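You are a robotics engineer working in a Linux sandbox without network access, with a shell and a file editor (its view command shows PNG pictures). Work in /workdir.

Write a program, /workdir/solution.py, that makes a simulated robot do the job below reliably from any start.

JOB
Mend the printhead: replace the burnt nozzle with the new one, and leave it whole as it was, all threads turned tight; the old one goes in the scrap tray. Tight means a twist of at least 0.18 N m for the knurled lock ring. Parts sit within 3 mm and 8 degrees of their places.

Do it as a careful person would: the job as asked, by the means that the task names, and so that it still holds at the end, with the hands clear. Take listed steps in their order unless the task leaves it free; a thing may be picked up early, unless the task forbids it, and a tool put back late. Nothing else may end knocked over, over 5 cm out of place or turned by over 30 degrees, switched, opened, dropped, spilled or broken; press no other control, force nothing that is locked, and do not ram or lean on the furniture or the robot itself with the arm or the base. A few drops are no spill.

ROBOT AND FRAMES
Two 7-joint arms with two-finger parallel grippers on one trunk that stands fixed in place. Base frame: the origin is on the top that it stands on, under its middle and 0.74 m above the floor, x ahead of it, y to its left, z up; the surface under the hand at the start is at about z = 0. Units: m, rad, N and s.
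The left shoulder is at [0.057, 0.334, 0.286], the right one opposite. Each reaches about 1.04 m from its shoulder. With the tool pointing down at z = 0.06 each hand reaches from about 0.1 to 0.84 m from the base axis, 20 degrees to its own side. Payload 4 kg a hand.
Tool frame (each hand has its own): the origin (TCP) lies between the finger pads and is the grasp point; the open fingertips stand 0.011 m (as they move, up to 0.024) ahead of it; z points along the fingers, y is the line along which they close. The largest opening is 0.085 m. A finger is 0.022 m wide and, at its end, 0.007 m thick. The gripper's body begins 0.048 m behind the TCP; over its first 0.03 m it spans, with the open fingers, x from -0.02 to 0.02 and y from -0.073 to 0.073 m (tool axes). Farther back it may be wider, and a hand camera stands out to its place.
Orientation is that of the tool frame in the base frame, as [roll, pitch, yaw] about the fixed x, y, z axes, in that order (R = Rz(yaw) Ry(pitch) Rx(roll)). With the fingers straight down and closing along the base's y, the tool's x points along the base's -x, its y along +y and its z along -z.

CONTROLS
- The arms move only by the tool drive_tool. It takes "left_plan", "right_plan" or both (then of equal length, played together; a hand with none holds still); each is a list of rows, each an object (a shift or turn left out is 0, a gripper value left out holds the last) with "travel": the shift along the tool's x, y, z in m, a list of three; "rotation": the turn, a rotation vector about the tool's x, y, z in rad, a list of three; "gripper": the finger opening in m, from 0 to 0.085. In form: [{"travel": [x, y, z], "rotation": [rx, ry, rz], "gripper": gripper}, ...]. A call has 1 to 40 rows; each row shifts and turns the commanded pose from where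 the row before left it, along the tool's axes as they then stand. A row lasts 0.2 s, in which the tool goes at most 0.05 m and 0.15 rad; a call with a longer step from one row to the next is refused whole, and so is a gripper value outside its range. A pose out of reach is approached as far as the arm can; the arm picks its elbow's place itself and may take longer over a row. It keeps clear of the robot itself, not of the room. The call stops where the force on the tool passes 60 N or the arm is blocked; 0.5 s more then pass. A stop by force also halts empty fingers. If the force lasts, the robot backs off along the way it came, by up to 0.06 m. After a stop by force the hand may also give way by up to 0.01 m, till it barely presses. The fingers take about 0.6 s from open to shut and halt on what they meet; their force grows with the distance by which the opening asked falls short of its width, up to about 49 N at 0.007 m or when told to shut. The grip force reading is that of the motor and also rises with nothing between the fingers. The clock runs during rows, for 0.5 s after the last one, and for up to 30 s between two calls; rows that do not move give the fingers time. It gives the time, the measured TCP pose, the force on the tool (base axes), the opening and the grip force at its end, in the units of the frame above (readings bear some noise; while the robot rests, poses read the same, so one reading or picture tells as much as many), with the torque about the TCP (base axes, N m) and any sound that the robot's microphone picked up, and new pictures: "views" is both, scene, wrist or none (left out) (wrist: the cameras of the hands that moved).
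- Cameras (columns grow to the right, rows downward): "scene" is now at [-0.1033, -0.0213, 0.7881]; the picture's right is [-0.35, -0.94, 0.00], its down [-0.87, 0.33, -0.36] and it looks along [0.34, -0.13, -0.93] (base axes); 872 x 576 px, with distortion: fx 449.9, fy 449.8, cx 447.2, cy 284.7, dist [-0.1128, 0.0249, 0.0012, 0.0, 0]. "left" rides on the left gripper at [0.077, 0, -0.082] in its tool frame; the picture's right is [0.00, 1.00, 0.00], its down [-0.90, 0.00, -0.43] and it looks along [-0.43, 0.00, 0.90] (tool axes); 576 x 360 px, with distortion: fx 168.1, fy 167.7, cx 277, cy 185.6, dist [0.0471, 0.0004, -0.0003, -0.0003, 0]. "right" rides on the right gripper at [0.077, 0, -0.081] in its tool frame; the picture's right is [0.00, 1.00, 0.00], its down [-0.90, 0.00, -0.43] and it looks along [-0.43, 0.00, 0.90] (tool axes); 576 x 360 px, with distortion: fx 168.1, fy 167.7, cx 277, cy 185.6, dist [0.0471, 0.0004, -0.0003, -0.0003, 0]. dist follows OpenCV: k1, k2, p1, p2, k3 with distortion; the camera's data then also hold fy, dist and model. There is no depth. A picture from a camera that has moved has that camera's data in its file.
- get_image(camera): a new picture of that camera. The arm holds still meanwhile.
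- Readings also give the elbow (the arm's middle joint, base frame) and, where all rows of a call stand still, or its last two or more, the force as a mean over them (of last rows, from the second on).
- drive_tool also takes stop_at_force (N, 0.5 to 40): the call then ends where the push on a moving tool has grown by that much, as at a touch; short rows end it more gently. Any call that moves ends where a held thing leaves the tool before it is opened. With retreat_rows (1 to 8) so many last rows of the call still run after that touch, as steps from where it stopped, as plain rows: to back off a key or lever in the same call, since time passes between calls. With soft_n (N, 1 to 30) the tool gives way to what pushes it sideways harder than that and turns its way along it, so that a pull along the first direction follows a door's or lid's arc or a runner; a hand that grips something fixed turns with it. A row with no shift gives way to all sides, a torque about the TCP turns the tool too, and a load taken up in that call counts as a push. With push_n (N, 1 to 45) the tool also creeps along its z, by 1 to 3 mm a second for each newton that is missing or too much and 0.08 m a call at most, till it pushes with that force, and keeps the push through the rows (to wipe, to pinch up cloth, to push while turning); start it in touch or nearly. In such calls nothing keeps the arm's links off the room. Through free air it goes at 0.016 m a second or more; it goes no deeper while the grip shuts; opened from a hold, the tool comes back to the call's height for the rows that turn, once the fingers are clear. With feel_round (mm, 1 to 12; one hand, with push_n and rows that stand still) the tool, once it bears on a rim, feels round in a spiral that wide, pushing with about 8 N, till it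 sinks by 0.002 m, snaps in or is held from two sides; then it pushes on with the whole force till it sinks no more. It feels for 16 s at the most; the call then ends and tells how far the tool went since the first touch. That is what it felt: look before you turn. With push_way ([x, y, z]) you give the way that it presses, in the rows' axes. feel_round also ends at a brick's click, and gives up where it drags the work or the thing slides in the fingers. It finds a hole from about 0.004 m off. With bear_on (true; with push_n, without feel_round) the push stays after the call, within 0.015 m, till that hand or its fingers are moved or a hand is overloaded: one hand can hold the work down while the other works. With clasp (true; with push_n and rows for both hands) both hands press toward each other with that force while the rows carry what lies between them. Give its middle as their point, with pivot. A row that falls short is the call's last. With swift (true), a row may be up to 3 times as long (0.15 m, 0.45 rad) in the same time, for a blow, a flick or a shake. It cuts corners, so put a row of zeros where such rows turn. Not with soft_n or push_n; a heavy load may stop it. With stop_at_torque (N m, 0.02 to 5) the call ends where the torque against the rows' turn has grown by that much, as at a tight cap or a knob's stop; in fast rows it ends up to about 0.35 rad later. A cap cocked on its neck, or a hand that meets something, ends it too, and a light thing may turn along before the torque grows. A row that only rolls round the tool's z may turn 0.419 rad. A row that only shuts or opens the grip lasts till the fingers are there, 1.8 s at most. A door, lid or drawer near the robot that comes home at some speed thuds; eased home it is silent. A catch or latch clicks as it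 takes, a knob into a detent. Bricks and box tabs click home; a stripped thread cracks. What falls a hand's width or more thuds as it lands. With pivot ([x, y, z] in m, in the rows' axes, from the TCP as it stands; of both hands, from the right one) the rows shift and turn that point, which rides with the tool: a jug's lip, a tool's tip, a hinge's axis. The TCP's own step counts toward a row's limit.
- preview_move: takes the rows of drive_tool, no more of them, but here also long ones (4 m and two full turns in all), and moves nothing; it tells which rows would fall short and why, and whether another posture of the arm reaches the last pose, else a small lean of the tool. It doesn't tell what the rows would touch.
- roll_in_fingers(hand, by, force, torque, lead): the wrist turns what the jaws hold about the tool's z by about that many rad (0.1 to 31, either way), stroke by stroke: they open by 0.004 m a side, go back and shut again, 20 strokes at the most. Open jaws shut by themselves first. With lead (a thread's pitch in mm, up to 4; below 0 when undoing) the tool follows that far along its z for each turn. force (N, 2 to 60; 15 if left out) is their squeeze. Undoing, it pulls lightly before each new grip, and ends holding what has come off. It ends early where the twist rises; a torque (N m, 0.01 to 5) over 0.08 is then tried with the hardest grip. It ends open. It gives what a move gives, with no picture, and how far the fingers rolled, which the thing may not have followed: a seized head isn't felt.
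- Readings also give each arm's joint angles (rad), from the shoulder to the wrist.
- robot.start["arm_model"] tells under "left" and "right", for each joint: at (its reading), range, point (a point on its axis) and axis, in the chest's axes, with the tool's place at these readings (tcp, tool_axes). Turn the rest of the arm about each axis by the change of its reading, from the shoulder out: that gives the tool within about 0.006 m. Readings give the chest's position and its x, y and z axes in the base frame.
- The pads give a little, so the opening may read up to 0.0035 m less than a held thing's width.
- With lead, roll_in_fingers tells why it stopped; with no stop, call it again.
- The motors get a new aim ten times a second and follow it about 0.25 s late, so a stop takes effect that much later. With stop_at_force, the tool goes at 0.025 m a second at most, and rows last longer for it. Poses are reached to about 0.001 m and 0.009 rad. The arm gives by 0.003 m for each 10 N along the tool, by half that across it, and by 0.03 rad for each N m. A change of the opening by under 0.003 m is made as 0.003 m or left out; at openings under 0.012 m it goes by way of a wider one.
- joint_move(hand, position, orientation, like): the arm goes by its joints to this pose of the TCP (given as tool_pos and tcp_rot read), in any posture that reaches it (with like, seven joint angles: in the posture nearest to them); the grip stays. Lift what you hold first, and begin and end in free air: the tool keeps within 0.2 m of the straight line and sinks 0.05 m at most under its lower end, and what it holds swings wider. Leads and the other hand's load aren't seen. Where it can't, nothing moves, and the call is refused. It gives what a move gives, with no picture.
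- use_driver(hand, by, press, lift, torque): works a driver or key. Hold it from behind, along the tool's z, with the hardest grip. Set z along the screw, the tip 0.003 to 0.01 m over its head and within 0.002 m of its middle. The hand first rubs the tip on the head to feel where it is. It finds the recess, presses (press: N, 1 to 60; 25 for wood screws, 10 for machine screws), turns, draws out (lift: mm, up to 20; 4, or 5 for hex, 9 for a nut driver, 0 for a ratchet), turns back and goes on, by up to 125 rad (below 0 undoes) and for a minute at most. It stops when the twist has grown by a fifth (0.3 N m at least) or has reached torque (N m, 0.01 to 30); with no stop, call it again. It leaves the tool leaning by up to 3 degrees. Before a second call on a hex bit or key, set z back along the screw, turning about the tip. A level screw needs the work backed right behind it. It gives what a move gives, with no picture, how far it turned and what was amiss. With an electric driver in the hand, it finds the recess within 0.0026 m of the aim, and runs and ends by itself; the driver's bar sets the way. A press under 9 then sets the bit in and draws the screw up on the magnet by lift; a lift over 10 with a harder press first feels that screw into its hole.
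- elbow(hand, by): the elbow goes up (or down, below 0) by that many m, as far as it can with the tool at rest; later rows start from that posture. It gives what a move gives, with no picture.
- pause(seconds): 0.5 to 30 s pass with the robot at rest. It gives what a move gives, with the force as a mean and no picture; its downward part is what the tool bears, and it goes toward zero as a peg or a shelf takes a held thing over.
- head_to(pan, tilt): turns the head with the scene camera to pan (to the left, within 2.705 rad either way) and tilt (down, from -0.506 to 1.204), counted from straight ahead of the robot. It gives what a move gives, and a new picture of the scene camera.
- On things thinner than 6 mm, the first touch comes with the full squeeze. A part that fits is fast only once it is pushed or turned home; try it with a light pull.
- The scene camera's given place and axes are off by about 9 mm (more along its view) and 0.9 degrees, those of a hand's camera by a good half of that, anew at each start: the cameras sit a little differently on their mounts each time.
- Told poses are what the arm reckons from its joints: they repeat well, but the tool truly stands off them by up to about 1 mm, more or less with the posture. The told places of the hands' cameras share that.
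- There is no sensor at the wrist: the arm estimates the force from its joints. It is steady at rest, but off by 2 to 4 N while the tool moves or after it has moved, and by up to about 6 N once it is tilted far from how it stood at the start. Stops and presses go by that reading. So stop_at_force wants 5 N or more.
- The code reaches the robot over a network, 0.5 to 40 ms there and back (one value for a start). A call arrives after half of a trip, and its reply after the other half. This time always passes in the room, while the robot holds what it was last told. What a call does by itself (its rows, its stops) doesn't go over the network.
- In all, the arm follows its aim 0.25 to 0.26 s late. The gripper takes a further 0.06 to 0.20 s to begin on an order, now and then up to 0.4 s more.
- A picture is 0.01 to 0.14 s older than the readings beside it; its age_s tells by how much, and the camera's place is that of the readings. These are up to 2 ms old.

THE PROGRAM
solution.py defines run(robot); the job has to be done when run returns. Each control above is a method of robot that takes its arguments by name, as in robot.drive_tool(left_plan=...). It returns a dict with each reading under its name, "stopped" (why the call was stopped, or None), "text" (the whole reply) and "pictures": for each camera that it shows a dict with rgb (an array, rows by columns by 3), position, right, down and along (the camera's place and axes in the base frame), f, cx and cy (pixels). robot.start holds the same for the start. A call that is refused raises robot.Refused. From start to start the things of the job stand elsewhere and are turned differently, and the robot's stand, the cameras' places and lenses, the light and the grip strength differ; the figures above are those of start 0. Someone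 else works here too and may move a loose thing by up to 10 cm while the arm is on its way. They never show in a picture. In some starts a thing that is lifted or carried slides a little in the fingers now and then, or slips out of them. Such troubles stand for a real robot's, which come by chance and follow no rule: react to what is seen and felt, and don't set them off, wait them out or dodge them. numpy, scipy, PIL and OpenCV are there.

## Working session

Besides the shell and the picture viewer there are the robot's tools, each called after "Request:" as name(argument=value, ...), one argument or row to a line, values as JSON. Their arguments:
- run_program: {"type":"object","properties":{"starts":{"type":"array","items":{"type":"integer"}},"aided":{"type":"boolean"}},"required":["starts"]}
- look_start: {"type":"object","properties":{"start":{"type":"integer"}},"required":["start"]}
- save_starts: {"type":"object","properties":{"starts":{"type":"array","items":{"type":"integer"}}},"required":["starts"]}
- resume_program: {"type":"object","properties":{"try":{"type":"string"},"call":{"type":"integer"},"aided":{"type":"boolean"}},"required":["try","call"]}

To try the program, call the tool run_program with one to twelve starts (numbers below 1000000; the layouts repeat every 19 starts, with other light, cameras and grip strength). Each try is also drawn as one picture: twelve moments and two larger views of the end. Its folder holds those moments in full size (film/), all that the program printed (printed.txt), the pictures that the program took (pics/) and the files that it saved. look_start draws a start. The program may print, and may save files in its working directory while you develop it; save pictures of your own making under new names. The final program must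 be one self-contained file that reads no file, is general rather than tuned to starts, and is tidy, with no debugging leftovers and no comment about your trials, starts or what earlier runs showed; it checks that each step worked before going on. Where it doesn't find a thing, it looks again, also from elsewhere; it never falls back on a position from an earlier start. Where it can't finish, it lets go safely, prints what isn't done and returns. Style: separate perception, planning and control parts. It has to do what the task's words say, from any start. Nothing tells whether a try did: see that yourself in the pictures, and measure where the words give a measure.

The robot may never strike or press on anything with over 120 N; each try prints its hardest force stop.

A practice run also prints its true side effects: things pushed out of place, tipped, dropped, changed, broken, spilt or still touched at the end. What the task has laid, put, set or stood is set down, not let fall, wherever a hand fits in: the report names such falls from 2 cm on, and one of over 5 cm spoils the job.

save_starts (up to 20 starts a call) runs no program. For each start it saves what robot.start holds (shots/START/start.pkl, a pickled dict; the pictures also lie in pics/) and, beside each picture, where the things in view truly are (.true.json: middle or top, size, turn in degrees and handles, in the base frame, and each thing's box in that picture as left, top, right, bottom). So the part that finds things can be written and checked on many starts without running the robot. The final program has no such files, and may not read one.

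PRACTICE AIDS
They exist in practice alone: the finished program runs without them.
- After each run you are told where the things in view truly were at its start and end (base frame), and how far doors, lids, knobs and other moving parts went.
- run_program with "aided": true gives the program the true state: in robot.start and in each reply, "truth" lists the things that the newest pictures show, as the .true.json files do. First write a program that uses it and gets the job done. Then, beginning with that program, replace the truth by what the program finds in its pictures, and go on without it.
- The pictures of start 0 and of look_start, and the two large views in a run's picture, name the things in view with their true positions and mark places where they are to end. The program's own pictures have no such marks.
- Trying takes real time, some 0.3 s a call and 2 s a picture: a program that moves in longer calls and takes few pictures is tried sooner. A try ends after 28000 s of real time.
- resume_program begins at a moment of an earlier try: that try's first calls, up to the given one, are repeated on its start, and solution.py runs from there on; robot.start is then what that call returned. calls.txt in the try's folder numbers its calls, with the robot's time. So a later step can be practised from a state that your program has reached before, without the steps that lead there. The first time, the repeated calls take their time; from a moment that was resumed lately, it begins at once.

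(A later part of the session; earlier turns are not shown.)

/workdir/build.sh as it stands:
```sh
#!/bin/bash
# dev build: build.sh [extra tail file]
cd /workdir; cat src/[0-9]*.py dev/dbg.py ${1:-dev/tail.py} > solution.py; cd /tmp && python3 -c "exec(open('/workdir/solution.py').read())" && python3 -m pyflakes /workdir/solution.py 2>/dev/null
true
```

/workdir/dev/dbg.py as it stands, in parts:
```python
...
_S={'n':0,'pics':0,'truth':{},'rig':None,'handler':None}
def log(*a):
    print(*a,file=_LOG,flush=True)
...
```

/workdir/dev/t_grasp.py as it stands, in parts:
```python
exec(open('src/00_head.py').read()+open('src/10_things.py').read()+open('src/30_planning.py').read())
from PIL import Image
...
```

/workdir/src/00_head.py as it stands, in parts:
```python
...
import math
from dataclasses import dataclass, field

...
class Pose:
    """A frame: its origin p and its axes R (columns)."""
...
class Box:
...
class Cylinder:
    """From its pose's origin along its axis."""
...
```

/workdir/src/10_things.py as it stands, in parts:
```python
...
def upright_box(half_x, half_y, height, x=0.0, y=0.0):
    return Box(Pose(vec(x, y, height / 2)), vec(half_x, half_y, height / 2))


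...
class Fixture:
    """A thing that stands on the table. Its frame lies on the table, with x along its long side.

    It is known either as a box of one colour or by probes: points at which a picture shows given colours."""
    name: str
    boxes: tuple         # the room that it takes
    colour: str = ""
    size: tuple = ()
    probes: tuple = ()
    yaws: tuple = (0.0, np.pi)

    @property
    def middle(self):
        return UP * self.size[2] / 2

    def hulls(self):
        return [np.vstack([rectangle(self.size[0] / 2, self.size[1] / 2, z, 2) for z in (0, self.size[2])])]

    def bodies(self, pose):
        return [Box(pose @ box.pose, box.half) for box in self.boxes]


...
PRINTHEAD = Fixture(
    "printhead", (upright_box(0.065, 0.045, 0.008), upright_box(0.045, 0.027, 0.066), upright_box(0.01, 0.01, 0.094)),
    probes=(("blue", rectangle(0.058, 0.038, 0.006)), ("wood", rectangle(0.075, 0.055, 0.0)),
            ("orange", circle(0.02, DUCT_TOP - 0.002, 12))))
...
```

```bash
cd /workdir && cat src/40_control.py src/60_job.py
```

```text
# ============================================================================
# Control
# ============================================================================


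class Rig:
    """The robot, with its newest readings."""

    def __init__(self, robot):
        self.robot, self.readings = robot, robot.start
        self.sounds = []
        self.hands = {name: Hand(self, name) for name in HANDS}

    def call(self, control, **arguments):
        try:
            reply = getattr(self.robot, control)(**arguments)
        except self.robot.Refused as refusal:
            raise Trouble(f"{control} was refused: {refusal}") from refusal
        if "left_tool_pos" in reply:
            self.readings = reply
        self.sounds += [line for line in reply["text"].splitlines() if line.startswith("heard")]
        return reply

    def look(self, pan):
        return Picture(self.call("head_to", pan=pan, tilt=1.2)["pictures"]["scene"])

    def other(self, hand):
        return next(h for h in self.hands.values() if h is not hand)


class Hand:
    """One arm with its gripper. `aim` is the pose that it was last told."""

    def __init__(self, rig, name):
        self.rig, self.name = rig, name
        self.arm = ArmModel(rig.readings["arm_model"][name], rig.readings["chest position"])
        self.aim = self.pose
        self.mount = Pose(np.zeros(3))

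    def look(self):
        picture = Picture(self.rig.call("get_image", camera=self.name)["pictures"][self.name])
        picture.camera = picture.camera.remounted(self.mount)
        return picture

    def _reading(self, key):
        return self.rig.readings[f"{self.name}_{key}"]

    @property
    def pose(self):
        return Pose(np.array(self._reading("tool_pos")),
                    Rotation.from_euler("xyz", self._reading("tcp_rot")).as_matrix())

    @property
    def force(self):
        return np.array(self._reading("contact_force"))

    @property
    def opening(self):
        return self._reading("grip_width")

    @property
    def angles(self):
        return np.array(self._reading("joint angles"))

    @property
    def twist(self):
        return self.arm.describe(self.aim)[1]

    @property
    def at_rest(self):
        return norm(self.pose.p - self.arm.rest.p) < 0.01

    def _rows(self, poses, step):
        rows, here = [], self.aim
        for pose in poses:
            for there in straight(here, pose, step, 0.14):
                rows.append(({"travel": (here.R.T @ (there.p - here.p)).tolist(),
                              "rotation": turn_vector(here.R.T @ there.R).tolist()}, there))
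                here = there
        return rows

    def _drive(self, rows, **options):
        return self.rig.call("drive_tool", **{f"{self.name}_plan": rows}, **options)

    def follow(self, poses, step=0.04, **options):
        """Drive through the poses. Returns why the move ended early, or None."""
        rows = self._rows(poses, step)
        for first in range(0, len(rows), 40):
            batch = rows[first:first + 40]
            reply = self._drive([row for row, _ in batch], **options)
            short = "out of reach" in reply["text"]
            if reply["stopped"] or short:
                self.aim = self.pose
                return reply["stopped"] or "out of reach"
            self.aim = batch[-1][1]
        return None

    def move(self, poses, step=0.04):
        """Drive through free air."""
        stopped = self.follow(poses, step)
        if stopped:
            raise Trouble(f"the {self.name} hand did not get there: {stopped}")

    def settle(self, goal):
        """Go to a pose nearby, taking out on the way what the arm falls short of its aim."""
        if norm(goal.p - self.aim.p) > 0.008:
            self.move([goal.shifted(0.004 * unit(self.aim.p - goal.p))], 0.015)
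        self.aim = Pose(self.pose.p, self.aim.R)
        self.move([goal], 0.004)

    def withdraw(self, distance):
        """Go straight back with empty fingers, which may still be taken for holding something."""
        goal = self.aim.shifted(-distance * self.aim.axis)
        if self.follow([goal], 0.015):
            self.follow([goal], 0.015)

    def feel(self, shift, force=6.0, step=0.004):
        """Shift till something is touched. Returns whether it was."""
        stopped = self.follow([self.aim.shifted(shift)], step, stop_at_force=force)
        if stopped == "out of reach":
            raise Trouble(f"the {self.name} hand is at the end of its reach")
        return stopped is not None

    def press(self, direction, force, rows=5, **options):
        """Push with a steady force from where the tool is."""
        way = (self.pose.R.T @ direction).tolist()
        reply = self._drive([{}] * rows, push_n=force, push_way=way, **options)
        self.aim = self.pose
        return reply

    def jump(self, goal):
        """Go by the joints to the pose, in the posture that the plans use."""
        self.rig.call("joint_move", hand=self.name, position=goal.p.tolist(),
                      orientation=Rotation.from_matrix(goal.R).as_euler("xyz").tolist(),
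                      like=self.arm.posture(goal).tolist())
        self.aim = goal if norm(self.pose.p - goal.p) < 0.003 else self.pose

    def raise_elbow(self):
        elbow = self.arm.solve(self.pose.p[None], self.pose.R[None])[1][0]
        if norm(elbow - np.array(self._reading("elbow"))) > 0.06:
            self.rig.call("elbow", hand=self.name, by=0.3)

    def set_opening(self, opening):
        self._drive([{"gripper": float(np.clip(opening, 0.0, 0.085))}])

    def roll(self, angle, **options):
        """Turn what is between the fingers. Returns the robot's report."""
        reply = self.rig.call("roll_in_fingers", hand=self.name, by=angle, **options)
        self.aim = self.pose
        return reply


# ============================================================================
# The job
# ============================================================================

PITCH = 1.0              # of the lock ring's thread, mm
THREAD = 0.003           # the ring comes off this far above its seat
TORQUE = 0.4             # N m, well over what counts as tight
ATTEMPTS = 5


class Job(Handler):
    """The steps. Each sets out from what is known of the parts, so that it can be tried again."""

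    def is_on(self, part):
        if part in self.unsure and (part is not BURNT or not self.was_on(part)):
            self.locate(part)
        return self.was_on(part)

    def was_on(self, part):
        return part in self.bench.parts and self.bench.is_mounted(self.bench.parts[part])

    def seat_goals(self, part, hand):
        return spins(self.seat(part, hand), 1 if part is DUCT else 24)

    def find_new_nozzle(self):
        self.locate(NEW)

    def take_duct_off(self):
        if self.is_on(DUCT):
            self.take(DUCT, lambda hand: self.spot_goals(hand, DUCT))
            self.set_aside()

    def ring_tool(self, hand, twist):
        return hand.arm.outward(self.seat(RING, hand).p + UP * (RING.reach + tips_ahead(RING.width)), twist)

    def turning_hand(self):
        """The hand that can roll freely over the printhead; the farther shoulder leaves its arm more room."""
        able = [hand for hand in self.hands if self.grasp_planner(hand, RING).room(
            [self.ring_tool(hand, twist) for twist in np.linspace(-2.4, 2.4, 17)]).min() > 0.003]
        if not able:
            raise Trouble(f"no hand has room to turn the {RING.name}")
        return max(able, key=lambda hand: norm((hand.arm.shoulder - self.axes[hand])[:2]))

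    def turn_ring(self, hand, angle, **options):
        """Roll the ring till the robot tells of a stop. Returns that stop and how far the fingers rolled."""
        first = self.ring_tool(hand, math.copysign(2.0, angle))
        self.reach_round(hand, RING, first)
        rolled = 0.0
        for _ in range(9):
            reply = hand.roll(angle, lead=math.copysign(PITCH, angle), **options)
            rolled += abs(reply["fingers rolled"])
            if reply["stopped"]:
                return reply["stopped"], rolled
            if hand.opening < RING.width:
                raise Trouble(f"the fingers are not on the {RING.name}")
            hand.move([self.ring_tool(hand, twist) for twist in np.linspace(hand.twist, math.copysign(2.0, angle), 9)])
            hand.settle(first)
        raise Trouble(f"the {RING.name} turns without end")

    def take_ring_off(self):
        if self.is_on(RING):
            hand = self.turning_hand()
            self.unsure.add(RING)
            stop, _ = self.turn_ring(hand, -4.0, force=30)
            load = Load(hand, RING, Pose(vec(0, 0, RING.reach + tips_ahead(RING.width)), FINGERS_DOWN))
            if "come off" not in stop or not load.held:
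                raise Trouble(f"the {RING.name} didn't come off: {stop}")
            self.lift(load, RING.depth - THREAD)
            self.set_aside()

    def scrap_burnt_nozzle(self):
        if not self.is_on(BURNT) and self.bench.is_in_tray(BURNT, self.bench.parts[BURNT]):
            return
        self.take(BURNT, lambda hand: self.bench.tray_goals())
        hand = self.load.hand
        for _ in range(3):
            goal, tray = self.hover(self.bench.tray_goals(), 0.035), self.bench.fixtures[TRAY]
            self.note_fixtures([hand.look()], [TRAY])
            if norm(self.bench.fixtures[TRAY].p - tray.p) < 0.008:
                break
        if self.lower(goal, 0.03) > 0.008:
            raise Trouble(f"the {BURNT.name} met something over the {TRAY.name}")
        self.let_go()
        if not self.bench.is_in_tray(BURNT, self.locate(BURNT)):
            raise Trouble(f"the {BURNT.name} doesn't lie in the {TRAY.name}")

    def put_on(self, part, slack):
        """Take the part and lower it onto the printhead, to within `slack` of its seat."""
        self.take(part, lambda hand: self.seat_goals(part, hand))
        hand = self.load.hand
        goal = self.hover(self.seat_goals(part, hand), part.depth + 0.008)
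        if self.lower(goal, part.depth) > slack:
            hand.press(-UP, 10, feel_round=4)
            self.check_held()
            log('FELT', np.round((self.load.pose.p - goal.p) * 1000, 1))  #DBG
            if self.load.pose.p[2] - goal.p[2] > slack:
                raise Trouble(f"the {part.name} doesn't go down to its seat")
        self.let_go()
        self.unsure.discard(part)
        hand.look()  #DBG

    def put_new_nozzle_in(self):
        if not self.is_on(NEW):
            self.put_on(NEW, 0.003)

    def screw_ring_on(self):
        if not self.is_on(RING):
            self.put_on(RING, THREAD + 0.003)
        hand = self.turning_hand()
        stop, rolled = self.turn_ring(hand, 4.0, force=15, torque=TORQUE)
        hand.withdraw(APPROACH)
        hand.look()  #DBG
        log('TIGHT', stop, rolled)  #DBG
        if "torque asked for" not in stop:
            raise Trouble(f"the {RING.name} isn't tight: {stop}")
        self.bench.parts[RING] = self.bench.seat(RING)

    def put_duct_on(self):
        self.rig.sounds.clear()
        if not self.is_on(DUCT):
            self.put_on(DUCT, 0.005)
        hand = self.turning_hand()
        touch = hand.arm.outward(self.axes[hand] + UP * (DUCT_TOP + tips_ahead(0.024)))
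        self.travel(hand, touch.shifted(0.025 * UP))
        hand.set_opening(0.024)
        hand.settle(touch.shifted(0.008 * UP))
        hand.feel(-0.012 * UP, 8, 0.003)
        hand.press(-UP, 45, rows=8)
        hand.withdraw(APPROACH)
        hand.look()  #DBG
        if not any("snap" in sound for sound in self.rig.sounds):
            raise Trouble(f"the {DUCT.name} didn't snap home")

    def clear_hands(self):
        for hand in self.hands:
            self.park(hand)

    def attempt(self, step):
        """Do a step, setting things right and trying again after each trouble."""
        for tries in range(ATTEMPTS):
            try:
                if tries:
                    self.recover()
                return step()
            except Trouble as trouble:
                print(f"Trouble: {trouble}.")
                log('TROUBLE', trouble)  #DBG
        raise Trouble("it failed too often")


def run(robot):
    job = Job(robot)
    steps = [("find the printhead", job.survey),
             ("find the new nozzle", job.find_new_nozzle),
             ("take the fan duct off", job.take_duct_off),
             ("unscrew the lock ring", job.take_ring_off),
             ("put the burnt nozzle in the scrap tray", job.scrap_burnt_nozzle),
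             ("put the new nozzle in", job.put_new_nozzle_in),
             ("screw the lock ring tight", job.screw_ring_on),
             ("press the fan duct home", job.put_duct_on),
             ("take the hands clear", job.clear_hands)]
    for index, (_, step) in enumerate(steps):
        log('STEP', _)  #DBG
        try:
            job.attempt(step)
        except Trouble:
            print("Not done: " + "; ".join(name for name, _ in steps[index:]) + ".")
            return
    print("Done.")
```

```bash
cd /workdir && cat src/50_handling.py; cat dev/dbg.py dev/tail.py dev/off.py
```

```text
# ============================================================================
# Handling: finding, taking and placing parts
# ============================================================================


@dataclass
class Load:
    """A part in a hand, with its pose in the tool frame."""
    hand: Hand
    part: Part
    hold: Pose

    @property
    def pose(self):
        return self.hand.pose @ self.hold

    def tool_for(self, pose):
        return pose @ self.hold.inverse()

    @property
    def held(self):
        return abs(self.hand.opening - self.part.width) < 0.0035


class Handler:
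    """Puts perception, planning and control together."""

    def __init__(self, robot):
        self.rig, self.bench = Rig(robot), Bench()
        self.hands = list(self.rig.hands.values())
        self.axes = {}          # the printhead's axis, as each hand reckons it
        self.load = None
        self.unsure = set()     # parts that may not be where they were last known

    # ---- Moving about ----

    def planner(self, hand, opening=None, but=None, load=None):
        obstacles = [TABLE] + self.bench.obstacles(but) + self.rig.other(hand).arm.resting_bodies()
        return Planner(hand.arm, obstacles, hand.opening if opening is None else opening, load)

    def grasp_planner(self, hand, part):
        """For the fingers both open and shut round the part."""
        return self.planner(hand, part.width + PLAY, but=part, load=hand_spheres(part.width))

    def travel(self, hand, goal, margin=0.015):
        if goal is not hand.arm.rest:
            self.park(self.rig.other(hand))
        carried = self.load and self.load.hand is hand
        spheres = load_spheres(self.load.part, self.load.hold) if carried else None
        path = self.planner(hand, load=spheres).path(hand.aim, goal, margin)
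        if path is None:
            raise Trouble(f"there is no clear way for the {hand.name} hand")
        hand.move(path)
        hand.raise_elbow()

    def park(self, hand):
        if not hand.at_rest:
            self.travel(hand, hand.arm.rest)

    def seat(self, part, hand):
        return Pose(self.axes[hand] + UP * part.seat)

    # ---- Looking ----

    def overviews(self):
        """Pictures of the table: from the head, then from the hands."""
        for hand in self.hands:
            self.park(hand)
        for pan in (0.0, 0.7, -0.7):
            yield self.rig.look(pan)
        for hand in self.hands:
            for x, y, twist in itertools.product((0.3,), (0.25, 0.0, -0.15), (-1.5, 1.5)):
                pose = hand.arm.outward(vec(x, y * np.sign(hand.arm.shoulder[1]), 0.31), twist)
                if self.planner(hand).room([pose])[0] > 0.02:
                    self.travel(hand, pose)
                    yield hand.look()

    def survey(self):
        """Find the printhead and what stands round it, and calibrate the hands' cameras on it."""
        for hand in self.hands:
            hand.jump(hand.arm.rest)
            hand.set_opening(0.06)
        fixtures, lit = self.bench.fixtures, False
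        for picture in self.overviews():
            lit |= picture.lit
            if not lit:
                raise Trouble("the cameras show nothing")
            head = fixtures.get(PRINTHEAD) or find_fixture(PRINTHEAD, [picture], vec(0.35, 0, 0), 0.35)
            if head:
                fixtures[PRINTHEAD] = head
                self.bench.overview = self.bench.overview or picture
                self.note_fixtures([picture])
            if all(fixture in fixtures for fixture in (PRINTHEAD, TRAY, LEAFLET)):
                break
        for fixture in (PRINTHEAD, TRAY):
            if fixture not in fixtures:
                raise Trouble(f"the {fixture.name} was not found")
        self.bench.parts[DUCT] = self.bench.seat(DUCT)
        pictures = [picture for hand in self.hands for picture in self.calibrate_camera(hand)]
        fixtures[PRINTHEAD] = Pose(np.mean(list(self.axes.values()), 0), fixtures[PRINTHEAD].R)
        self.bench.parts.update({part: self.bench.seat(part) for part in (DUCT, RING, BURNT)})
        self.note_fixtures(pictures)

    def note_fixtures(self, pictures, which=(TRAY, HOLDER, LEAFLET)):
        """Bring the places of the loose fixtures up to date."""
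        fixtures = self.bench.fixtures
        for fixture in which:
            known = fixtures.get(fixture)
            around, reach = (known.p, 0.12) if known else (fixtures[PRINTHEAD].p, 0.4)
            fixtures.update({fixture: pose for pose in [find_fixture(fixture, pictures, around, reach)] if pose})

    def calibrate_camera(self, hand):
        """Look at the duct's marks from all round. That gives the camera's mount and the printhead's axis."""
        duct = self.bench.parts[DUCT]
        high = viewpoints(self.planner(hand), duct.apply(UP * DUCT.length), 1, ahead=0.11, margin=0.04)
        if not high:
            raise Trouble(f"the {hand.name} hand can't get over the printhead")
        self.travel(hand, high[0], margin=0.04)
        pictures = [hand.look()]
        head = find_fixture(PRINTHEAD, pictures, duct.p, 0.05)
        if not head:
            raise Trouble(f"the {hand.name} camera doesn't show the printhead")
        self.bench.fixtures[PRINTHEAD] = head
        self.bench.parts[DUCT] = duct = self.bench.seat(DUCT)
        self.note_fixtures(pictures, [LEAFLET])
        for pose in viewpoints(self.planner(hand), duct.apply(UP * DUCT.length), 4, ahead=0.05):
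            self.travel(hand, pose)
            pictures.append(hand.look())
        cameras, pixels = [], []
        for picture in pictures:
            marks = find_marks(picture, fit_outline(DUCT, [picture], duct, SLIDE, 0.02).pose.p + UP * DUCT.length)
            if marks:
                cameras.append(picture.camera)
                pixels.append(picture.camera.project(marks.p))
                self.marks_turn = marks.R
        if len(cameras) < 3:
            raise Trouble(f"the {hand.name} camera doesn't show the fan duct's marks")
        hand.mount, self.axes[hand], error = calibrate(cameras, pixels, duct.p)
        log('CALIB', hand.name, len(cameras), np.round(hand.mount.p * 1000, 1), np.round(turn_vector(hand.mount.R) * 1000, 1), 'axis', np.round(self.axes[hand] * 1000, 1), 'err', round(error * 1000, 2))  #DBG
        if error > 0.001:
            raise Trouble(f"the {hand.name} camera's pictures don't agree with one another")
        for picture in pictures:
            picture.camera = picture.camera.remounted(hand.mount)
        return pictures

    def locate(self, part, hands=None):
        """The part's pose: it is looked for where it was last, then wherever its colour shows."""
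        known = self.bench.parts.get(part)
        pose = known and self.inspect(part, known.apply(part.middle), hands or self.hands)
        if not pose:
            self.bench.parts.pop(part, None)
            pose = next(filter(None, (self.inspect(part, place, self.hands) for place in self.likely_places(part))), None)
        if not pose:
            raise Trouble(f"the {part.name} was not found")
        if part is DUCT and known and pose.tilt < 0.1:
            pose = self.with_duct_turn(pose, known)
        self.bench.parts[part] = pose
        self.unsure.discard(part)
        debug_pose(part, pose)  #DBG
        return pose

    def with_duct_turn(self, pose, known):
        """The upright duct's pose with its turn: that which its marks allow and lies nearest to the last known."""
        pitch = 2 * np.pi / DUCT_MARKS
        last = math.atan2(known.R[1, 0], known.R[0, 0])
        marks = find_marks(self.last_picture, pose.apply(UP * DUCT.length))
        seen = turn_vector(marks.R @ self.marks_turn.T)[2] if marks else last
        return Pose(pose.p, about_z(last + wrap((seen - last) * DUCT_MARKS) / DUCT_MARKS))

    def likely_places(self, part):
        tried = []
        for picture in self.overviews():
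            for pixel in blobs(picture, part, self.bench.lookalikes(part))[:6]:
                place = picture.camera.onto_level(pixel, part.middle[2])
                if norm(place - self.bench.fixtures[PRINTHEAD].p) < 0.5 and all(norm(place - t) > 0.03 for t in tried):
                    tried.append(place)
                    yield place

    def inspect(self, part, place, hands, hops=2):
        """Look at a place from several sides. Returns the part's pose if it is there or nearby."""
        options = [(hand, viewpoints(self.planner(hand, 0.06, but=part), place, 3, 0.035 + part.length / 2))
                   for hand in hands]
        hand, views = max(options, key=lambda option: sum(0.5 - pose.axis[2] for pose in option[1])
                          - 0.3 * norm(option[0].pose.p - place))
        if len(views) < 2:
            return None
        if abs(hand.arm.describe(views[-1])[1] - hand.twist) < abs(hand.arm.describe(views[0])[1] - hand.twist):
            views.reverse()
        cameras, pixels, pictures = [], [], []
        for view in views:
            self.travel(hand, view)
            if abs(hand.opening - 0.06) > 0.007:
                hand.set_opening(0.06)
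            pictures.append(hand.look())
            camera = pictures[-1].camera
            seen = [(norm(camera.onto_level(pixel, place[2]) - place), pixel)
                    for pixel in blobs(pictures[-1], part, self.bench.lookalikes(part))]
            away, pixel = min(seen, key=lambda entry: entry[0], default=(np.inf, None))
            if 0.035 < away < 0.2 and not cameras and hops:
                self.bench.parts.pop(part, None)
                return self.inspect(part, camera.onto_level(pixel, part.middle[2]), self.hands, hops - 1)
            if away < 0.07:
                cameras.append(camera)
                pixels.append(pixel)
        self.note_fixtures(pictures, [f for f in (TRAY, HOLDER) if f in self.bench.fixtures
                                      and norm(self.bench.fixtures[f].p - place) < 0.15])
        if len(cameras) < 2:
            return None
        self.last_picture, self.last_looker = pictures[-1], hand
        sighting = find_pose(part, pictures, triangulate(cameras, pixels))
        return sighting.pose if sighting.agreement > 0.55 else None

    def check_place(self, hand, part, pose):
        """Make sure that the part is still where it was seen."""
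        sighting = fit_outline(part, [hand.look()], pose, SLIDE)
        log('   check', part.name, round(sighting.agreement, 2), np.round(hand.pose.R.T @ (sighting.pose.p - pose.p) * 1000, 1))  #DBG
        if sighting.agreement < 0.45 or norm(sighting.pose.p - pose.p) > 0.003:
            raise Trouble(f"the {part.name} is no longer where it was seen")

    # ---- Taking and placing ----

    def plan_grasp(self, part, goals):
        """The hand that takes the part, and its grasp. A hand that is at work already is preferred."""
        pose = self.bench.parts[part]
        plans = [(*choose_grasp(self.grasp_planner(hand, part), part, pose, goals(hand)), hand) for hand in self.hands]
        cost, grasp, hand = min(plans, key=lambda plan: plan[0] + 0.15 * plan[2].at_rest)
        log('GRASP', part.name, [(p[2].name, round(p[0], 2)) for p in plans], grasp and (np.round(grasp.p * 1000), round(math.degrees(angle_between(grasp.axis, -UP)))))  #DBG
        if grasp is None:
            raise Trouble(f"no hand can take the {part.name} where it is")
        return hand, grasp

    def reach_round(self, hand, part, tool):
        """Bring the open fingers round the part."""
        hand.set_opening(part.width + PLAY)
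        self.travel(hand, tool.shifted(-APPROACH * tool.axis))
        hand.settle(tool.shifted(-(APPROACH - 0.004) * tool.axis))
        if hand.feel(tool.p - hand.aim.p, 9) and norm(hand.pose.p - tool.p) > 0.002:
            raise Trouble(f"the fingers met something on their way to the {part.name}")

    def take(self, part, goals):
        """Grip the part so that it can go to one of goals(hand), and lift it clear."""
        loose = not self.bench.is_mounted(self.bench.parts[part])
        hand, grasp = self.plan_grasp(part, goals)
        if loose:
            for _ in range(2):
                self.locate(part, [hand])
                hand, grasp = self.plan_grasp(part, goals)
                if hand is self.last_looker:
                    break
        pose = self.bench.parts[part]
        if not loose:
            pose = Pose(self.axes[hand] + UP * pose.p[2], pose.R)
        self.unsure.add(part)
        self.reach_round(hand, part, pose @ grasp)
        if loose:
            self.check_place(hand, part, pose)
        hand.set_opening(part.width - 0.012)
        load = Load(hand, part, settled_hold(hand.pose, part, pose))
        if not load.held:
            hand.set_opening(part.width + PLAY)
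            if not loose:
                del self.bench.parts[part]
            raise Trouble(f"the fingers didn't shut on the {part.name}")
        self.lift(load, 0.03 if loose else part.depth + 0.004)

    def lift(self, load, height):
        self.load = load
        self.bench.parts.pop(load.part, None)
        start = load.hand.aim
        load.hand.move(straight(start, start.shifted(0.012 * UP), 0.002) + [start.shifted(height * UP)], 0.01)
        self.check_held()

    def check_held(self):
        if not self.load.held:
            raise Trouble(f"the {self.load.part.name} has left the fingers")

    def hover(self, goals, height):
        """Carry the load over the easiest of the goals. Returns that goal."""
        hand, part = self.load.hand, self.load.part
        cost, goal = choose_goal(self.grasp_planner(hand, part), self.load.hold, goals)
        if not np.isfinite(cost):
            raise Trouble(f"the {hand.name} hand can't put the {part.name} down there")
        self.travel(hand, self.load.tool_for(goal).shifted(height * UP))
        self.check_held()
        return goal

    def lower(self, goal, height):
        """Lower the load from over its goal till it touches. Returns how far it stays above the goal."""
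        load = self.load
        load.hand.look()  #DBG
        load.hand.settle(load.tool_for(goal).shifted(height * UP))
        load.hand.feel(-(height + 0.008) * UP, 8, 0.003)
        self.check_held()
        log('LOWERED', load.part.name, np.round((load.pose.p - goal.p) * 1000, 1))  #DBG
        return load.pose.p[2] - goal.p[2]

    def let_go(self):
        load, self.load = self.load, None
        self.bench.parts[load.part] = load.pose
        load.hand.set_opening(load.part.width + PLAY)
        load.hand.withdraw(APPROACH)

    def spot_goals(self, hand, part):
        """Upright poses at the best free place that the hand reaches well."""
        planner = self.grasp_planner(hand, part)
        for spot in self.bench.spots(part):
            poses = [hand.arm.outward(spot + UP * height, twist) for height in (0.05, 0.1) for twist in (-1, 0, 1)]
            if planner.room(poses).min() > 0.015:
                return spins(Pose(spot))
        raise Trouble(f"there is no free place for the {part.name}")

    def set_aside(self):
        """Stand the load on a free place of the table."""
        goal = self.hover(self.spot_goals(self.load.hand, self.load.part), 0.022)
        if self.lower(goal, 0.015) > 0.012:
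            raise Trouble(f"the {self.load.part.name} met something over the table")
        self.let_go()

    def recover(self):
        """After a trouble: nothing stays in the fingers, and they stand free."""
        load = self.load
        if load and load.held:
            load.hand.move([load.hand.aim.shifted(UP * (load.part.depth if self.bench.is_mounted(load.pose) else 0.02))], 0.01)
            self.set_aside()
            return
        if load:
            self.load = None
            over_seat = self.bench.is_mounted(load.pose)
            self.bench.parts[load.part] = self.bench.seat(load.part) if over_seat else load.part.resting(load.pose.p)
            self.unsure.add(load.part)
        for hand in self.hands:
            if not hand.at_rest and hand.pose.p[2] < 0.2:
                hand.withdraw(APPROACH)


import pickle as _pk, traceback as _tb
_LOG=open('log.txt','w')
_S={'n':0,'pics':0,'truth':{},'rig':None,'handler':None}
def log(*a):
    print(*a,file=_LOG,flush=True)
def _short(v):
    return ' '.join(f'{x:.4f}' for x in v)
_NAMES={'new nozzle':'new nozzle','burnt nozzle':'burnt nozzle','lock ring':'knurled lock ring','fan duct':'fan duct'}
def _truth(r):
    for t in r.get('truth') or []:
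        if 'centre' in t: _S['truth'][t['name']]=dict(t,n=_S['n'])
def debug_pose(part,pose,tag='LOCATED'):
    t=_S['truth'].get(_NAMES[part.name]); c=pose.apply(UP*part.length/2)
    log(tag,part.name,_short(c),'tilt',round(math.degrees(pose.tilt),1),'head',round(math.degrees(math.atan2(pose.axis[1],pose.axis[0]))),
        *(('| true',t['centre'],t['tilt'],t['yaw'],'age',_S['n']-t['n'],'err',np.round((c-t['centre'])*1000,1)) if t else ()))
_orig_call=Rig.call
def _call(rig, control, **kw):
    r=_orig_call(rig,control,**kw); _S['n']+=1; _truth(r)
    for cam,d in (r.get('pictures') or {}).items():
        d=dict(d); d['reading']={k:v for k,v in rig.readings.items() if k not in('pictures','truth')}; d['truth']=r.get('truth'); d['cam']=cam
        if cam in rig.hands: d['mount']=(rig.hands[cam].mount.p,rig.hands[cam].mount.R)
        where=[f.name for f in _tb.extract_stack() if f.name not in('_call','look','<listcomp>','<genexpr>','call')][-1]
        ld=_S['handler'] and _S['handler'].load
        if ld: d['hold']=(ld.part.name,ld.hold.p,ld.hold.R)
        d['rgb']=cv2.imencode('.png',d['rgb'])[1].tobytes()
        _pk.dump(d,open(f"{_S['n']:03d}_{where}.pkl",'wb'))
    if control in ('get_image',): log(f"  #{_S['n']} picture {kw['camera']} {where}"); return r
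    extra=[l for l in r['text'].split('\n') if not l.startswith(('left_','right_','chest','head','time','left joints','right joints'))]
    h=kw.get('hand') or ('left' if 'left_plan' in kw else 'right' if 'right_plan' in kw else None)
    opts={k:(np.round(v,3).tolist() if not isinstance(v,(str,bool)) else v) for k,v in kw.items() if not k.endswith('_plan') and k not in('hand','like','orientation','position')}
    if h and h+'_tool_pos' in r:
        ld=_S['handler'] and _S['handler'].load; held=''
        t=ld and _S['truth'].get(_NAMES[ld.part.name])
        if t and t['n']==_S['n']:
            tool=ld.hand.pose; held=f"HOLDERR {np.round((tool.inverse().apply(t['centre'])-ld.hold.apply(UP*ld.part.length/2))*1000,1)} tilt {t['tilt']}/{math.degrees(ld.pose.tilt):.0f}"
        log(f"  #{_S['n']} {r['time']} {control[:5]} {h[0]} n{len(kw.get(h+'_plan',[]))} {opts or ''} p {_short(r[h+'_tool_pos'])} r {r[h+'_tcp_rot']} F {r[h+'_contact_force']} w {r[h+'_grip_width']} g {r[h+'_grasp_force']} q7 {r[h+'_joint angles'][6]}",held, str([e.replace('the force on the tool changed by as much as was asked','TOUCH').split('; the commanded')[0] for e in extra])[:300] if extra else '')
    return r
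Rig.call=_call
_orig_init=Handler.__init__
def _init(self,robot):
    _truth(robot.start); _orig_init(self,robot); _S['handler']=self
Handler.__init__=_init
def debug_fixtures(bench):
    for f,n in ((TRAY,'scrap tray'),(HOLDER,'nozzle holder'),(LEAFLET,'printhead leaflet'),(PRINTHEAD,'fan duct')):
        q=bench.fixtures.get(f); t=_S['truth'].get(n)
        if q and t:
            c=np.array(t['centre'])
            if f is LEAFLET: c=c+about_z(math.radians(t['yaw']))@vec(0,-0.094,0)
            log('FIXTURE',n,np.round((q.p-c)[:2]*1000,1),round(math.degrees(wrap((math.atan2(q.R[1,0],q.R[0,0])-math.radians(t['yaw']))*2)/2)))
        else: log('FIXTURE',n,bool(q),bool(t))
_run=run
def run(robot):
    try: _run(robot)
    except Exception as e:
        log(_tb.format_exc()); print('EXC',repr(e)[:150])
    h=_S['handler']
    if h.rig.readings.get('truth') is not None:
        debug_fixtures(h.bench); h.rig.look(0.0)
        log('END',{n:(t['centre'],t['tilt'],t['yaw'],_S['n']-t['n']) for n,t in _S['truth'].items()})
import sys,time,pickle,glob,os
os.chdir('/workdir')
def log(*a): print(*a)
exec(''.join(open(f'src/{n}.py').read() for n in ('00_head','10_things','20_perception','30_planning')))
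from PIL import Image
def load(f,mount=True):
    d=pickle.load(open(f,'rb'))
    if isinstance(d['rgb'],bytes): d['rgb']=cv2.imdecode(np.frombuffer(d['rgb'],np.uint8),1)
    p=Picture(d); p.data=d; p.file=f
    if mount and 'mount' in d: p.camera=p.camera.remounted(Pose(*d['mount']))
    K=np.array([[d['f'],0,d['cx']],[0,d['fy'],d['cy']],[0,0,1]]); p.rgb=cv2.undistort(d['rgb'],K,np.array(d['dist']))
    return p
def true(p,name):
    return next((t for t in p.data['truth'] or [] if t['name']==name and 'centre' in t),None)
def crop(p,point,half,scale,pts=(),lines=(),img=None,label=None):
    c=np.round(p.camera.project(point)).astype(int); a=cv2.copyMakeBorder(p.rgb if img is None else img,400,400,400,400,0)
    c=c.clip(-300,np.array(p.size)+300)
    a=cv2.resize(a[c[1]-half+400:c[1]+half+400,c[0]-half+400:c[0]+half+400],None,fx=scale,fy=scale,interpolation=cv2.INTER_CUBIC)
    f=lambda q:np.round(((np.asarray(q)-c+half+0.5)*scale-0.5)*16).astype(np.int32)
    for q in pts: cv2.circle(a,tuple(f(q).tolist()),24,(0,255,0),-1,cv2.LINE_AA,4)
    for l in lines: cv2.polylines(a,[f(cv2.convexHull(l.astype(np.float32))[:,0])],True,(0,255,255),1,cv2.LINE_AA,4)
    cv2.putText(a,label or '/'.join(p.file.split('/')[1:])[4:20],(3,12),0,0.42,(255,0,255),1)
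    return a
def sheet(ims,cols,out='a'):
    ims=ims+[np.zeros_like(ims[0])]*(-len(ims)%cols)
    Image.fromarray(np.vstack([np.hstack(ims[i:i+cols]) for i in range(0,len(ims),cols)])).save(f'pics/{out}.png')
```

```bash
cd /workdir && ./build.sh && ls runs | tail -30 && grep -rh "rolled" runs/*/log.txt runs/*/printed.txt | head -5 | cut -c1-400
```

```text
002_start0
003_start0
004_start0
005_start10
006_start18
006_start37
008_start1
009_start1
010_start1
011_start0
011_start10
011_start14
011_start15
011_start4
011_start5
011_start6
011_start8
012_start11
012_start13
012_start16
012_start2
  #32 72.1 roll_ r n0 {'by': -4.0, 'force': 30, 'lead': -1.0} p 0.2895 0.0654 0.1137 r [3.14, 0.001, 3.042] F [0.6, -0.5, -0.3] w 0.0452 g 0.2 q7 1.431 ['fingers rolled: -3.997', 'strokes: 3']
  #36 92.6 roll_ r n0 {'by': -4.0, 'force': 30, 'lead': -1.0} p 0.2897 0.0655 0.1133 r [3.138, 0.004, 3.046] F [1.5, 1.4, 0.0] w 0.0448 g 0.0 q7 1.436 ['fingers rolled: -3.997', 'strokes: 2']
  #40 113.1 roll_ r n0 {'by': -4.0, 'force': 30, 'lead': -1.0} p 0.2898 0.0654 0.1136 r [3.14, 0.002, 3.042] F [0.6, 1.9, -0.7] w 0.0448 g 0.0 q7 1.438 ['fingers rolled: -3.997', 'strokes: 2']
  #44 133.8 roll_ r n0 {'by': -4.0, 'force': 30, 'lead': -1.0} p 0.2908 0.0654 0.1140 r [3.14, 0.002, 3.046] F [0.7, -0.2, -1.4] w 0.0439 g 0.0 q7 1.447 ['fingers rolled: -3.997', 'strokes: 2']
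  #48 152.2 roll_ r n0 {'by': -4.0, 'force': 30, 'lead': -1.0} p 0.2897 0.0662 0.1206 r [3.141, 0.004, 3.044] F [0.5, 0.1, -0.7] w 0.0301 g 48.2 q7 1.452 ['fingers rolled: -3.997', 'strokes: 2', 'stopped: it has come off its thread and is still held']
```

View /workdir/start0/pics/000_scene.png

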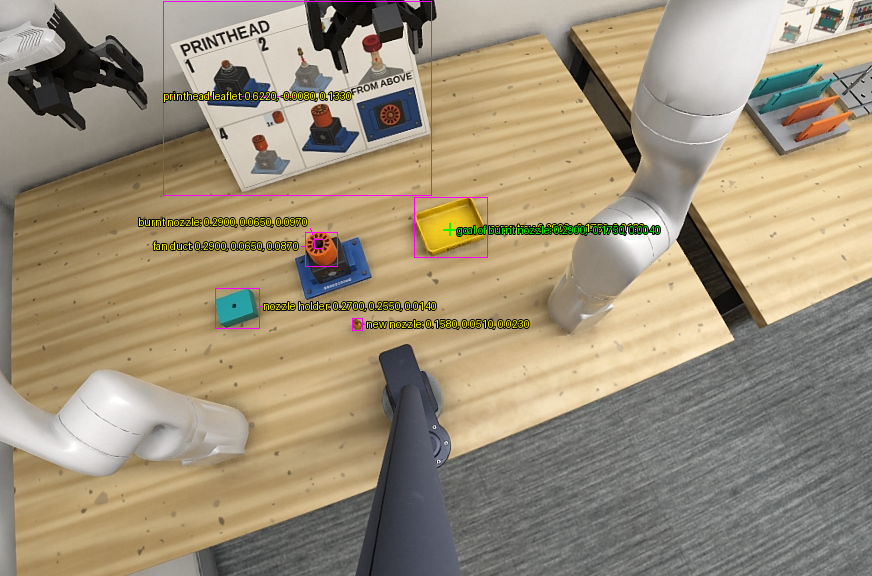

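```bash
cd /workdir && python3 - <<'E'
import re
p='dev/dbg.py'; s=open(p).read()
s=s.replace("    if control in ('get_image',):","    if control=='roll_in_fingers' and not _S.get('keys'): _S['keys']=1; log('KEYS',[k for k in r if not k.startswith(('left','right'))])\n    if control in ('get_image',):")
open(p,'w').write(s)
E
./build.sh
```

```text
(no output)
```

Request:
run_program(
  starts=[0,4],
  aided=true,
)

```text
start 0: the program ran to its end; ended at 132 s after 58 calls; force stops 0; side effects: none; picture: runs/013_start0/film.png
truly, at the start (base frame, m): new nozzle middle [0.158, 0.051, 0.023], turned -156.0 degrees; fan duct middle [0.29, 0.065, 0.087], turned -90.0 degrees; burnt nozzle middle [0.29, 0.065, 0.097], turned -90.0 degrees; scrap tray top [0.29, -0.175, 0.004], turned -90.0 degrees; nozzle holder middle [0.27, 0.255, 0.014], turned -90.0 degrees; scrap tray middle [0.29, -0.175, 0.013], turned -90.0 degrees; printhead leaflet middle [0.622, -0.008, 0.133], turned -90.0 degrees
truly, at the end (base frame, m): new nozzle middle [0.158, 0.051, 0.023], turned -156.0 degrees; knurled lock ring middle [0.29, 0.065, 0.094], turned -90.0 degrees; fan duct middle [0.43, 0.065, 0.021], turned -75.0 degrees; burnt nozzle middle [0.29, 0.065, 0.097], turned -90.0 degrees; scrap tray top [0.29, -0.175, 0.004], turned -90.0 degrees; printhead leaflet middle [0.622, -0.008, 0.133], turned -90.0 degrees; nozzle holder middle [0.27, 0.255, 0.014], turned -90.0 degrees; scrap tray middle [0.29, -0.175, 0.013], turned -90.0 degrees
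Trouble: no hand has room to turn the lock ring.
Trouble: no hand has room to turn the lock ring.
Trouble: no hand has room to turn the lock ring.
Trouble: no hand has room to turn the lock ring.
Trouble: no hand has room to turn the lock ring.
Not done: unscrew the lock ring; put the burnt nozzle in the scrap tray; put the new nozzle in; screw the lock ring tight; press the fan duct home; take the hands clear.

start 4: the program ran to its end; ended at 133 s after 58 calls; force stops 0; side effects: none; picture: runs/013_start4/film.png
truly, at the start (base frame, m): new nozzle middle [0.281, -0.077, 0.023], turned -176.0 degrees; knurled lock ring middle [0.24, 0.065, 0.094], turned -90.0 degrees; fan duct middle [0.24, 0.065, 0.087], turned -90.0 degrees; burnt nozzle middle [0.24, 0.065, 0.097], turned -90.0 degrees; scrap tray top [0.24, -0.175, 0.004], turned -90.0 degrees; printhead leaflet middle [0.489, -0.027, 0.133], turned -82.0 degrees; scrap tray middle [0.24, -0.175, 0.013], turned -90.0 degrees; nozzle holder middle [0.22, 0.255, 0.014], turned -90.0 degrees
truly, at the end (base frame, m): new nozzle middle [0.281, -0.077, 0.023], turned -176.0 degrees; knurled lock ring middle [0.24, 0.065, 0.094], turned -90.0 degrees; fan duct middle [0.101, 0.105, 0.021], turned -57.0 degrees; burnt nozzle middle [0.24, 0.065, 0.097], turned -90.0 degrees; scrap tray top [0.24, -0.175, 0.004], turned -90.0 degrees; nozzle holder middle [0.22, 0.255, 0.014], turned -90.0 degrees; scrap tray middle [0.24, -0.175, 0.013], turned -90.0 degrees; printhead leaflet middle [0.489, -0.027, 0.133], turned -82.0 degrees
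Trouble: no hand has room to turn the lock ring.
Trouble: no hand has room to turn the lock ring.
Trouble: no hand has room to turn the lock ring.
Trouble: no hand has room to turn the lock ring.
Trouble: no hand has room to turn the lock ring.
Not done: unscrew the lock ring; put the burnt nozzle in the scrap tray; put the new nozzle in; screw the lock ring tight; press the fan duct home; take the hands clear.
```

```bash
cd /workdir && cut -c1-260 runs/013_start0/log.txt
```

```text
STEP find the printhead
  #1 8.0 joint l n0  p 0.3797 0.3900 0.3260 r [3.141, 0.0, 0.185] F [1.5, -2.2, 0.6] w 0.0851 g 0.0 q7 -0.002  
  #2 8.9 drive l n1  p 0.3796 0.3900 0.3259 r [3.141, 0.0, 0.185] F [1.6, -2.1, 0.5] w 0.0605 g 0.0 q7 -0.002  
  #3 16.6 joint r n0  p 0.3801 -0.3903 0.3264 r [-3.138, 0.0, -0.185] F [-0.4, 1.5, 0.4] w 0.0851 g 0.0 q7 0.017  
  #4 17.7 drive r n1  p 0.3801 -0.3902 0.3264 r [-3.138, 0.0, -0.185] F [-0.2, 1.5, 0.2] w 0.0605 g 0.1 q7 0.017  
   fixture printhead 1 0.9 [0.291 0.066]
   fixture scrap tray 1 0.91 [ 0.295 -0.174]
   fixture nozzle holder 1 0.96 [0.275 0.257]
   fixture leaflet 1 0.86 [ 0.54  -0.008]
  #6 28.4 drive l n37  p 0.2857 0.0675 0.2182 r [3.141, -0.002, 2.745] F [0.2, -0.2, 1.0] w 0.0605 g 0.2 q7 2.449  
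  #7 29.9 elbow l n0 {'by': 0.3} p 0.2859 0.0680 0.2179 r [-3.142, -0.002, 2.749] F [0.9, -0.5, 1.1] w 0.0605 g 0.1 q7 2.576  ['left hand out of reach, approached as far as the arm can: row 1']
  #8 picture left calibrate_camera
   fixture printhead 1 0.83 [0.278 0.064]
   fixture leaflet 1 0.7 [ 0.529 -0.022]
  #9 31.5 drive l n4  p 0.2729 0.0653 0.1580 r [-3.142, -0.004, 2.749] F [0.6, -0.4, 2.5] w 0.0605 g 0.0 q7 2.478  
  #10 picture left calibrate_camera
  #11 35.3 drive l n16  p 0.2752 0.0590 0.1577 r [3.14, 0.003, -1.962] F [0.7, 0.0, 1.2] w 0.0605 g 0.0 q7 1.052  
  #12 picture left calibrate_camera
  #13 39.1 drive l n16  p 0.2819 0.0618 0.1585 r [3.14, 0.0, -0.391] F [-0.3, -1.0, 1.6] w 0.0605 g 0.1 q7 -0.337  
  #14 picture left calibrate_camera
  #15 43.0 drive l n16  p 0.2789 0.0681 0.1582 r [3.138, -0.002, 1.182] F [1.4, -0.7, 0.7] w 0.0605 g 0.0 q7 -1.733  
  #16 44.4 elbow l n0 {'by': 0.3} p 0.2793 0.0679 0.1583 r [3.138, -0.002, 1.178] F [0.5, -1.5, 0.6] w 0.0605 g 0.1 q7 -1.854  ['left hand out of reach, approached as far as the arm can: row 1']
  #17 picture left calibrate_camera
CALIB left 5 [7.2 4.8 6.5] [-5.5  4.7 -0.4] axis [289.8  66.3   0. ] err 0.27
  #18 49.4 drive l n21  p 0.3799 0.3900 0.3262 r [3.14, -0.002, 0.184] F [-0.3, -1.1, 0.7] w 0.0605 g 0.0 q7 0.052  
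  #19 55.3 drive r n27  p 0.2779 0.0587 0.2176 r [-3.138, 0.0, -1.572] F [0.9, 0.0, -0.7] w 0.0605 g 0.0 q7 -2.721  
  #20 picture right calibrate_camera
   fixture printhead 1 0.8 [0.284 0.061]
   fixture leaflet 1 0.8 [ 0.524 -0.011]
  #21 56.9 drive r n4  p 0.2838 0.0553 0.1575 r [-3.14, -0.002, -1.57] F [1.3, -0.2, -0.6] w 0.0605 g 0.0 q7 -2.717  
  #22 picture right calibrate_camera
  #23 60.8 drive r n16  p 0.2882 0.0603 0.1585 r [3.14, -0.002, 0.005] F [0.4, -0.2, -0.5] w 0.0605 g 0.0 q7 -1.374  
  #24 62.5 elbow r n0 {'by': 0.3} p 0.2883 0.0604 0.1583 r [3.141, -0.002, 0.003] F [0.7, 0.3, -0.9] w 0.0605 g 0.1 q7 -1.115  ['right hand out of reach, approached as far as the arm can: row 1']
  #25 picture right calibrate_camera
  #26 66.3 drive r n16  p 0.2838 0.0654 0.1580 r [3.138, 0.0, 1.571] F [1.1, 0.3, 0.0] w 0.0605 g 0.1 q7 0.202  
  #27 67.5 elbow r n0 {'by': 0.3} p 0.2836 0.0655 0.1583 r [3.138, 0.0, 1.569] F [0.7, 0.9, 0.1] w 0.0605 g 0.0 q7 0.309  ['right hand out of reach, approached as far as the arm can: row 1']
  #28 picture right calibrate_camera
  #29 71.3 drive r n16  p 0.2786 0.0599 0.1577 r [-3.14, 0.002, -3.14] F [1.9, -0.2, -0.9] w 0.0605 g 0.0 q7 1.621  
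  #30 73.2 elbow r n0 {'by': 0.3} p 0.2786 0.0602 0.1580 r [-3.14, 0.002, -3.141] F [1.3, 1.0, 0.3] w 0.0605 g 0.0 q7 1.972  ['right hand out of reach, approached as far as the arm can: row 1']
  #31 picture right calibrate_camera
CALIB right 5 [-5.5  3.1  1.1] [-2.9 -4.3 -0.8] axis [290.4  65.9   0. ] err 0.18
   fixture scrap tray 10 0.71 [ 0.291 -0.175]
   fixture nozzle holder 10 0.9 [0.27  0.257]
   fixture leaflet 10 0.76 [ 0.535 -0.012]
STEP find the new nozzle
  #32 82.5 drive r n35  p 0.3803 -0.3903 0.3265 r [-3.138, -0.004, -0.188] F [1.0, 0.7, -1.4] w 0.0605 g 0.1 q7 0.035  
  #35 90.6 drive l n24  p 0.1613 0.0501 0.0905 r [-3.14, -0.002, -0.784] F [0.7, 0.4, 1.3] w 0.0605 g 0.0 q7 -0.346  
  #36 picture left inspect
  #37 94.4 drive l n16  p 0.1550 0.0504 0.0914 r [3.138, 0.002, -2.358] F [1.1, 0.0, 1.0] w 0.0605 g 0.0 q7 0.827  
  #38 picture left inspect
  #39 98.3 drive l n16  p 0.1554 0.0573 0.0913 r [-3.141, 0.0, 2.356] F [-0.3, -1.5, -0.1] w 0.0605 g 0.0 q7 2.019  
  #40 99.9 elbow l n0 {'by': 0.3} p 0.1549 0.0571 0.0909 r [3.142, 0.0, 2.358] F [-0.4, -0.6, 1.4] w 0.0605 g 0.0 q7 2.372  ['left hand out of reach, approached as far as the arm can: row 1']
  #41 picture left inspect
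   pose new nozzle free [0.158  0.0521 0.0311] 0.6 0.891 rest [0.1578 0.052  0.0325] 0.871
LOCATED new nozzle 0.1578 0.0520 0.0225 tilt 0.0 head 0 | true [0.158, 0.051, 0.023] 0 -156.0 age 0 err [-0.2  1.  -0.5]
STEP take the fan duct off
GRASP fan duct [('left', np.float64(0.16)), ('right', np.float64(0.15))] (array([ 0.,  0., 39.]), 0)
  #42 102.3 drive l n1  p 0.1549 0.0571 0.0908 r [3.142, 0.0, 2.358] F [-0.6, -0.5, 1.4] w 0.0664 g 0.1 q7 2.37  
  #43 109.1 drive l n31  p 0.2901 0.0659 0.1461 r [3.14, 0.003, -0.785] F [-0.3, 1.7, 1.0] w 0.0664 g 0.0 q7 0.038  
  #44 110.0 drive l n2  p 0.2897 0.0663 0.1407 r [3.14, 0.002, -0.789] F [1.4, -0.4, 1.5] w 0.0664 g 0.0 q7 0.044  
  #45 112.3 drive l n9 {'stop_at_force': 9} p 0.2892 0.0666 0.1044 r [3.14, 0.004, -0.789] F [0.5, -0.8, 2.0] w 0.0664 g 0.1 q7 0.068  
  #46 113.5 drive l n1  p 0.2899 0.0655 0.1047 r [3.138, 0.002, -0.789] F [-0.6, -1.0, 2.2] w 0.0461 g 48.9 q7 0.068  
  #47 116.4 drive l n12  p 0.2902 0.0665 0.1695 r [3.142, 0.004, -0.789] F [0.3, -0.2, -0.8] w 0.0461 g 48.3 q7 0.019 HOLDERR [ 0.9  0.5 -0.2] tilt 0/0 ['heard: pop']
  #48 120.8 drive l n19  p 0.4314 0.0657 0.0594 r [3.142, 0.0, -0.527] F [-0.2, -0.6, 1.1] w 0.0461 g 48.9 q7 0.141 HOLDERR [ 1.5  0.3 -0.3] tilt 0/0 
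  #49 picture left lower
  #50 121.8 drive l n2  p 0.4302 0.0655 0.0541 r [3.141, 0.0, -0.529] F [0.2, -0.5, 2.0] w 0.0461 g 49.3 q7 0.141 HOLDERR [ 1.5  0.  -0.6] tilt 0/0 
  #51 124.0 drive l n8 {'stop_at_force': 8} p 0.4300 0.0654 0.0385 r [3.141, 0.0, -0.529] F [0.5, -1.0, 2.5] w 0.0461 g 48.7 q7 0.148 HOLDERR [ 0.8  0.3 -0.2] tilt 0/0 ['stopped in row 8 (left hand): TOUCH']
LOWERED fan duct [-0.6 -0.4 -0.2]
  #52 125.1 drive l n1  p 0.4300 0.0654 0.0385 r [3.141, 0.0, -0.529] F [0.8, -1.1, 2.0] w 0.0655 g 0.0 q7 0.148  
  #53 126.3 drive l n3  p 0.4295 0.0652 0.0785 r [3.141, 0.0, -0.529] F [1.2, -0.7, -0.3] w 0.0655 g 0.1 q7 0.122  
STEP unscrew the lock ring
TROUBLE no hand has room to turn the lock ring
  #54 127.4 drive l n3  p 0.4298 0.0657 0.1180 r [3.141, 0.0, -0.529] F [0.4, 0.1, 0.4] w 0.0655 g 0.0 q7 0.094  
TROUBLE no hand has room to turn the lock ring
  #55 128.6 drive l n3  p 0.4296 0.0657 0.1580 r [3.141, -0.002, -0.529] F [0.1, -0.7, 0.1] w 0.0655 g 0.1 q7 0.072  
TROUBLE no hand has room to turn the lock ring
  #56 129.7 drive l n3  p 0.4301 0.0652 0.1988 r [3.141, -0.002, -0.529] F [0.8, 0.0, -0.2] w 0.0655 g 0.1 q7 0.049  
TROUBLE no hand has room to turn the lock ring
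  #57 130.9 drive l n3  p 0.4300 0.0656 0.2390 r [3.141, -0.002, -0.529] F [0.4, -1.0, -0.2] w 0.0655 g 0.1 q7 0.03  
TROUBLE no hand has room to turn the lock ring
FIXTURE scrap tray [1.  0.1] 0
FIXTURE nozzle holder [0.3 1.9] 0
FIXTURE printhead leaflet [ 7.3 -4. ] 0
FIXTURE fan duct [-139.9    1.1] -14
END {'new nozzle': ([0.158, 0.051, 0.023], 0, -156.0, 0), 'fan duct': ([0.43, 0.065, 0.021], 0, -75.0, 0), 'burnt nozzle': ([0.29, 0.065, 0.097], 0, -90.0, 0), 'nozzle holder': ([0.27, 0.255, 0.014], 0, -90.0, 0), 'scrap tray': ([0.29, -0.175, 0.013], 0, -90.0
```

```bash
cd /workdir && python3 - <<'E'
def sub(p,a,b):
    s=open(p).read(); assert a in s,(p,a); open(p,'w').write(s.replace(a,b))
sub('src/00_head.py','from dataclasses import dataclass, field','from dataclasses import dataclass, field, replace')
sub('src/10_things.py','''    boxes: tuple         # the room that it takes''','''    solids: tuple        # the room that it takes''')
sub('src/10_things.py','''[Box(pose @ box.pose, box.half) for box in self.boxes]''','''[replace(solid, pose=pose @ solid.pose) for solid in self.solids]''')
sub('src/10_things.py','''upright_box(0.045, 0.027, 0.066), upright_box(0.01, 0.01, 0.094)),''','''upright_box(0.045, 0.027, 0.066),
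                  Cylinder(Pose(np.zeros(3)), 0.01, 0.094)),''')
sub('src/60_job.py','''.min() > 0.003]''','''.min() > 0.002]''')
E
./build.sh
```

```text
(no output)
```

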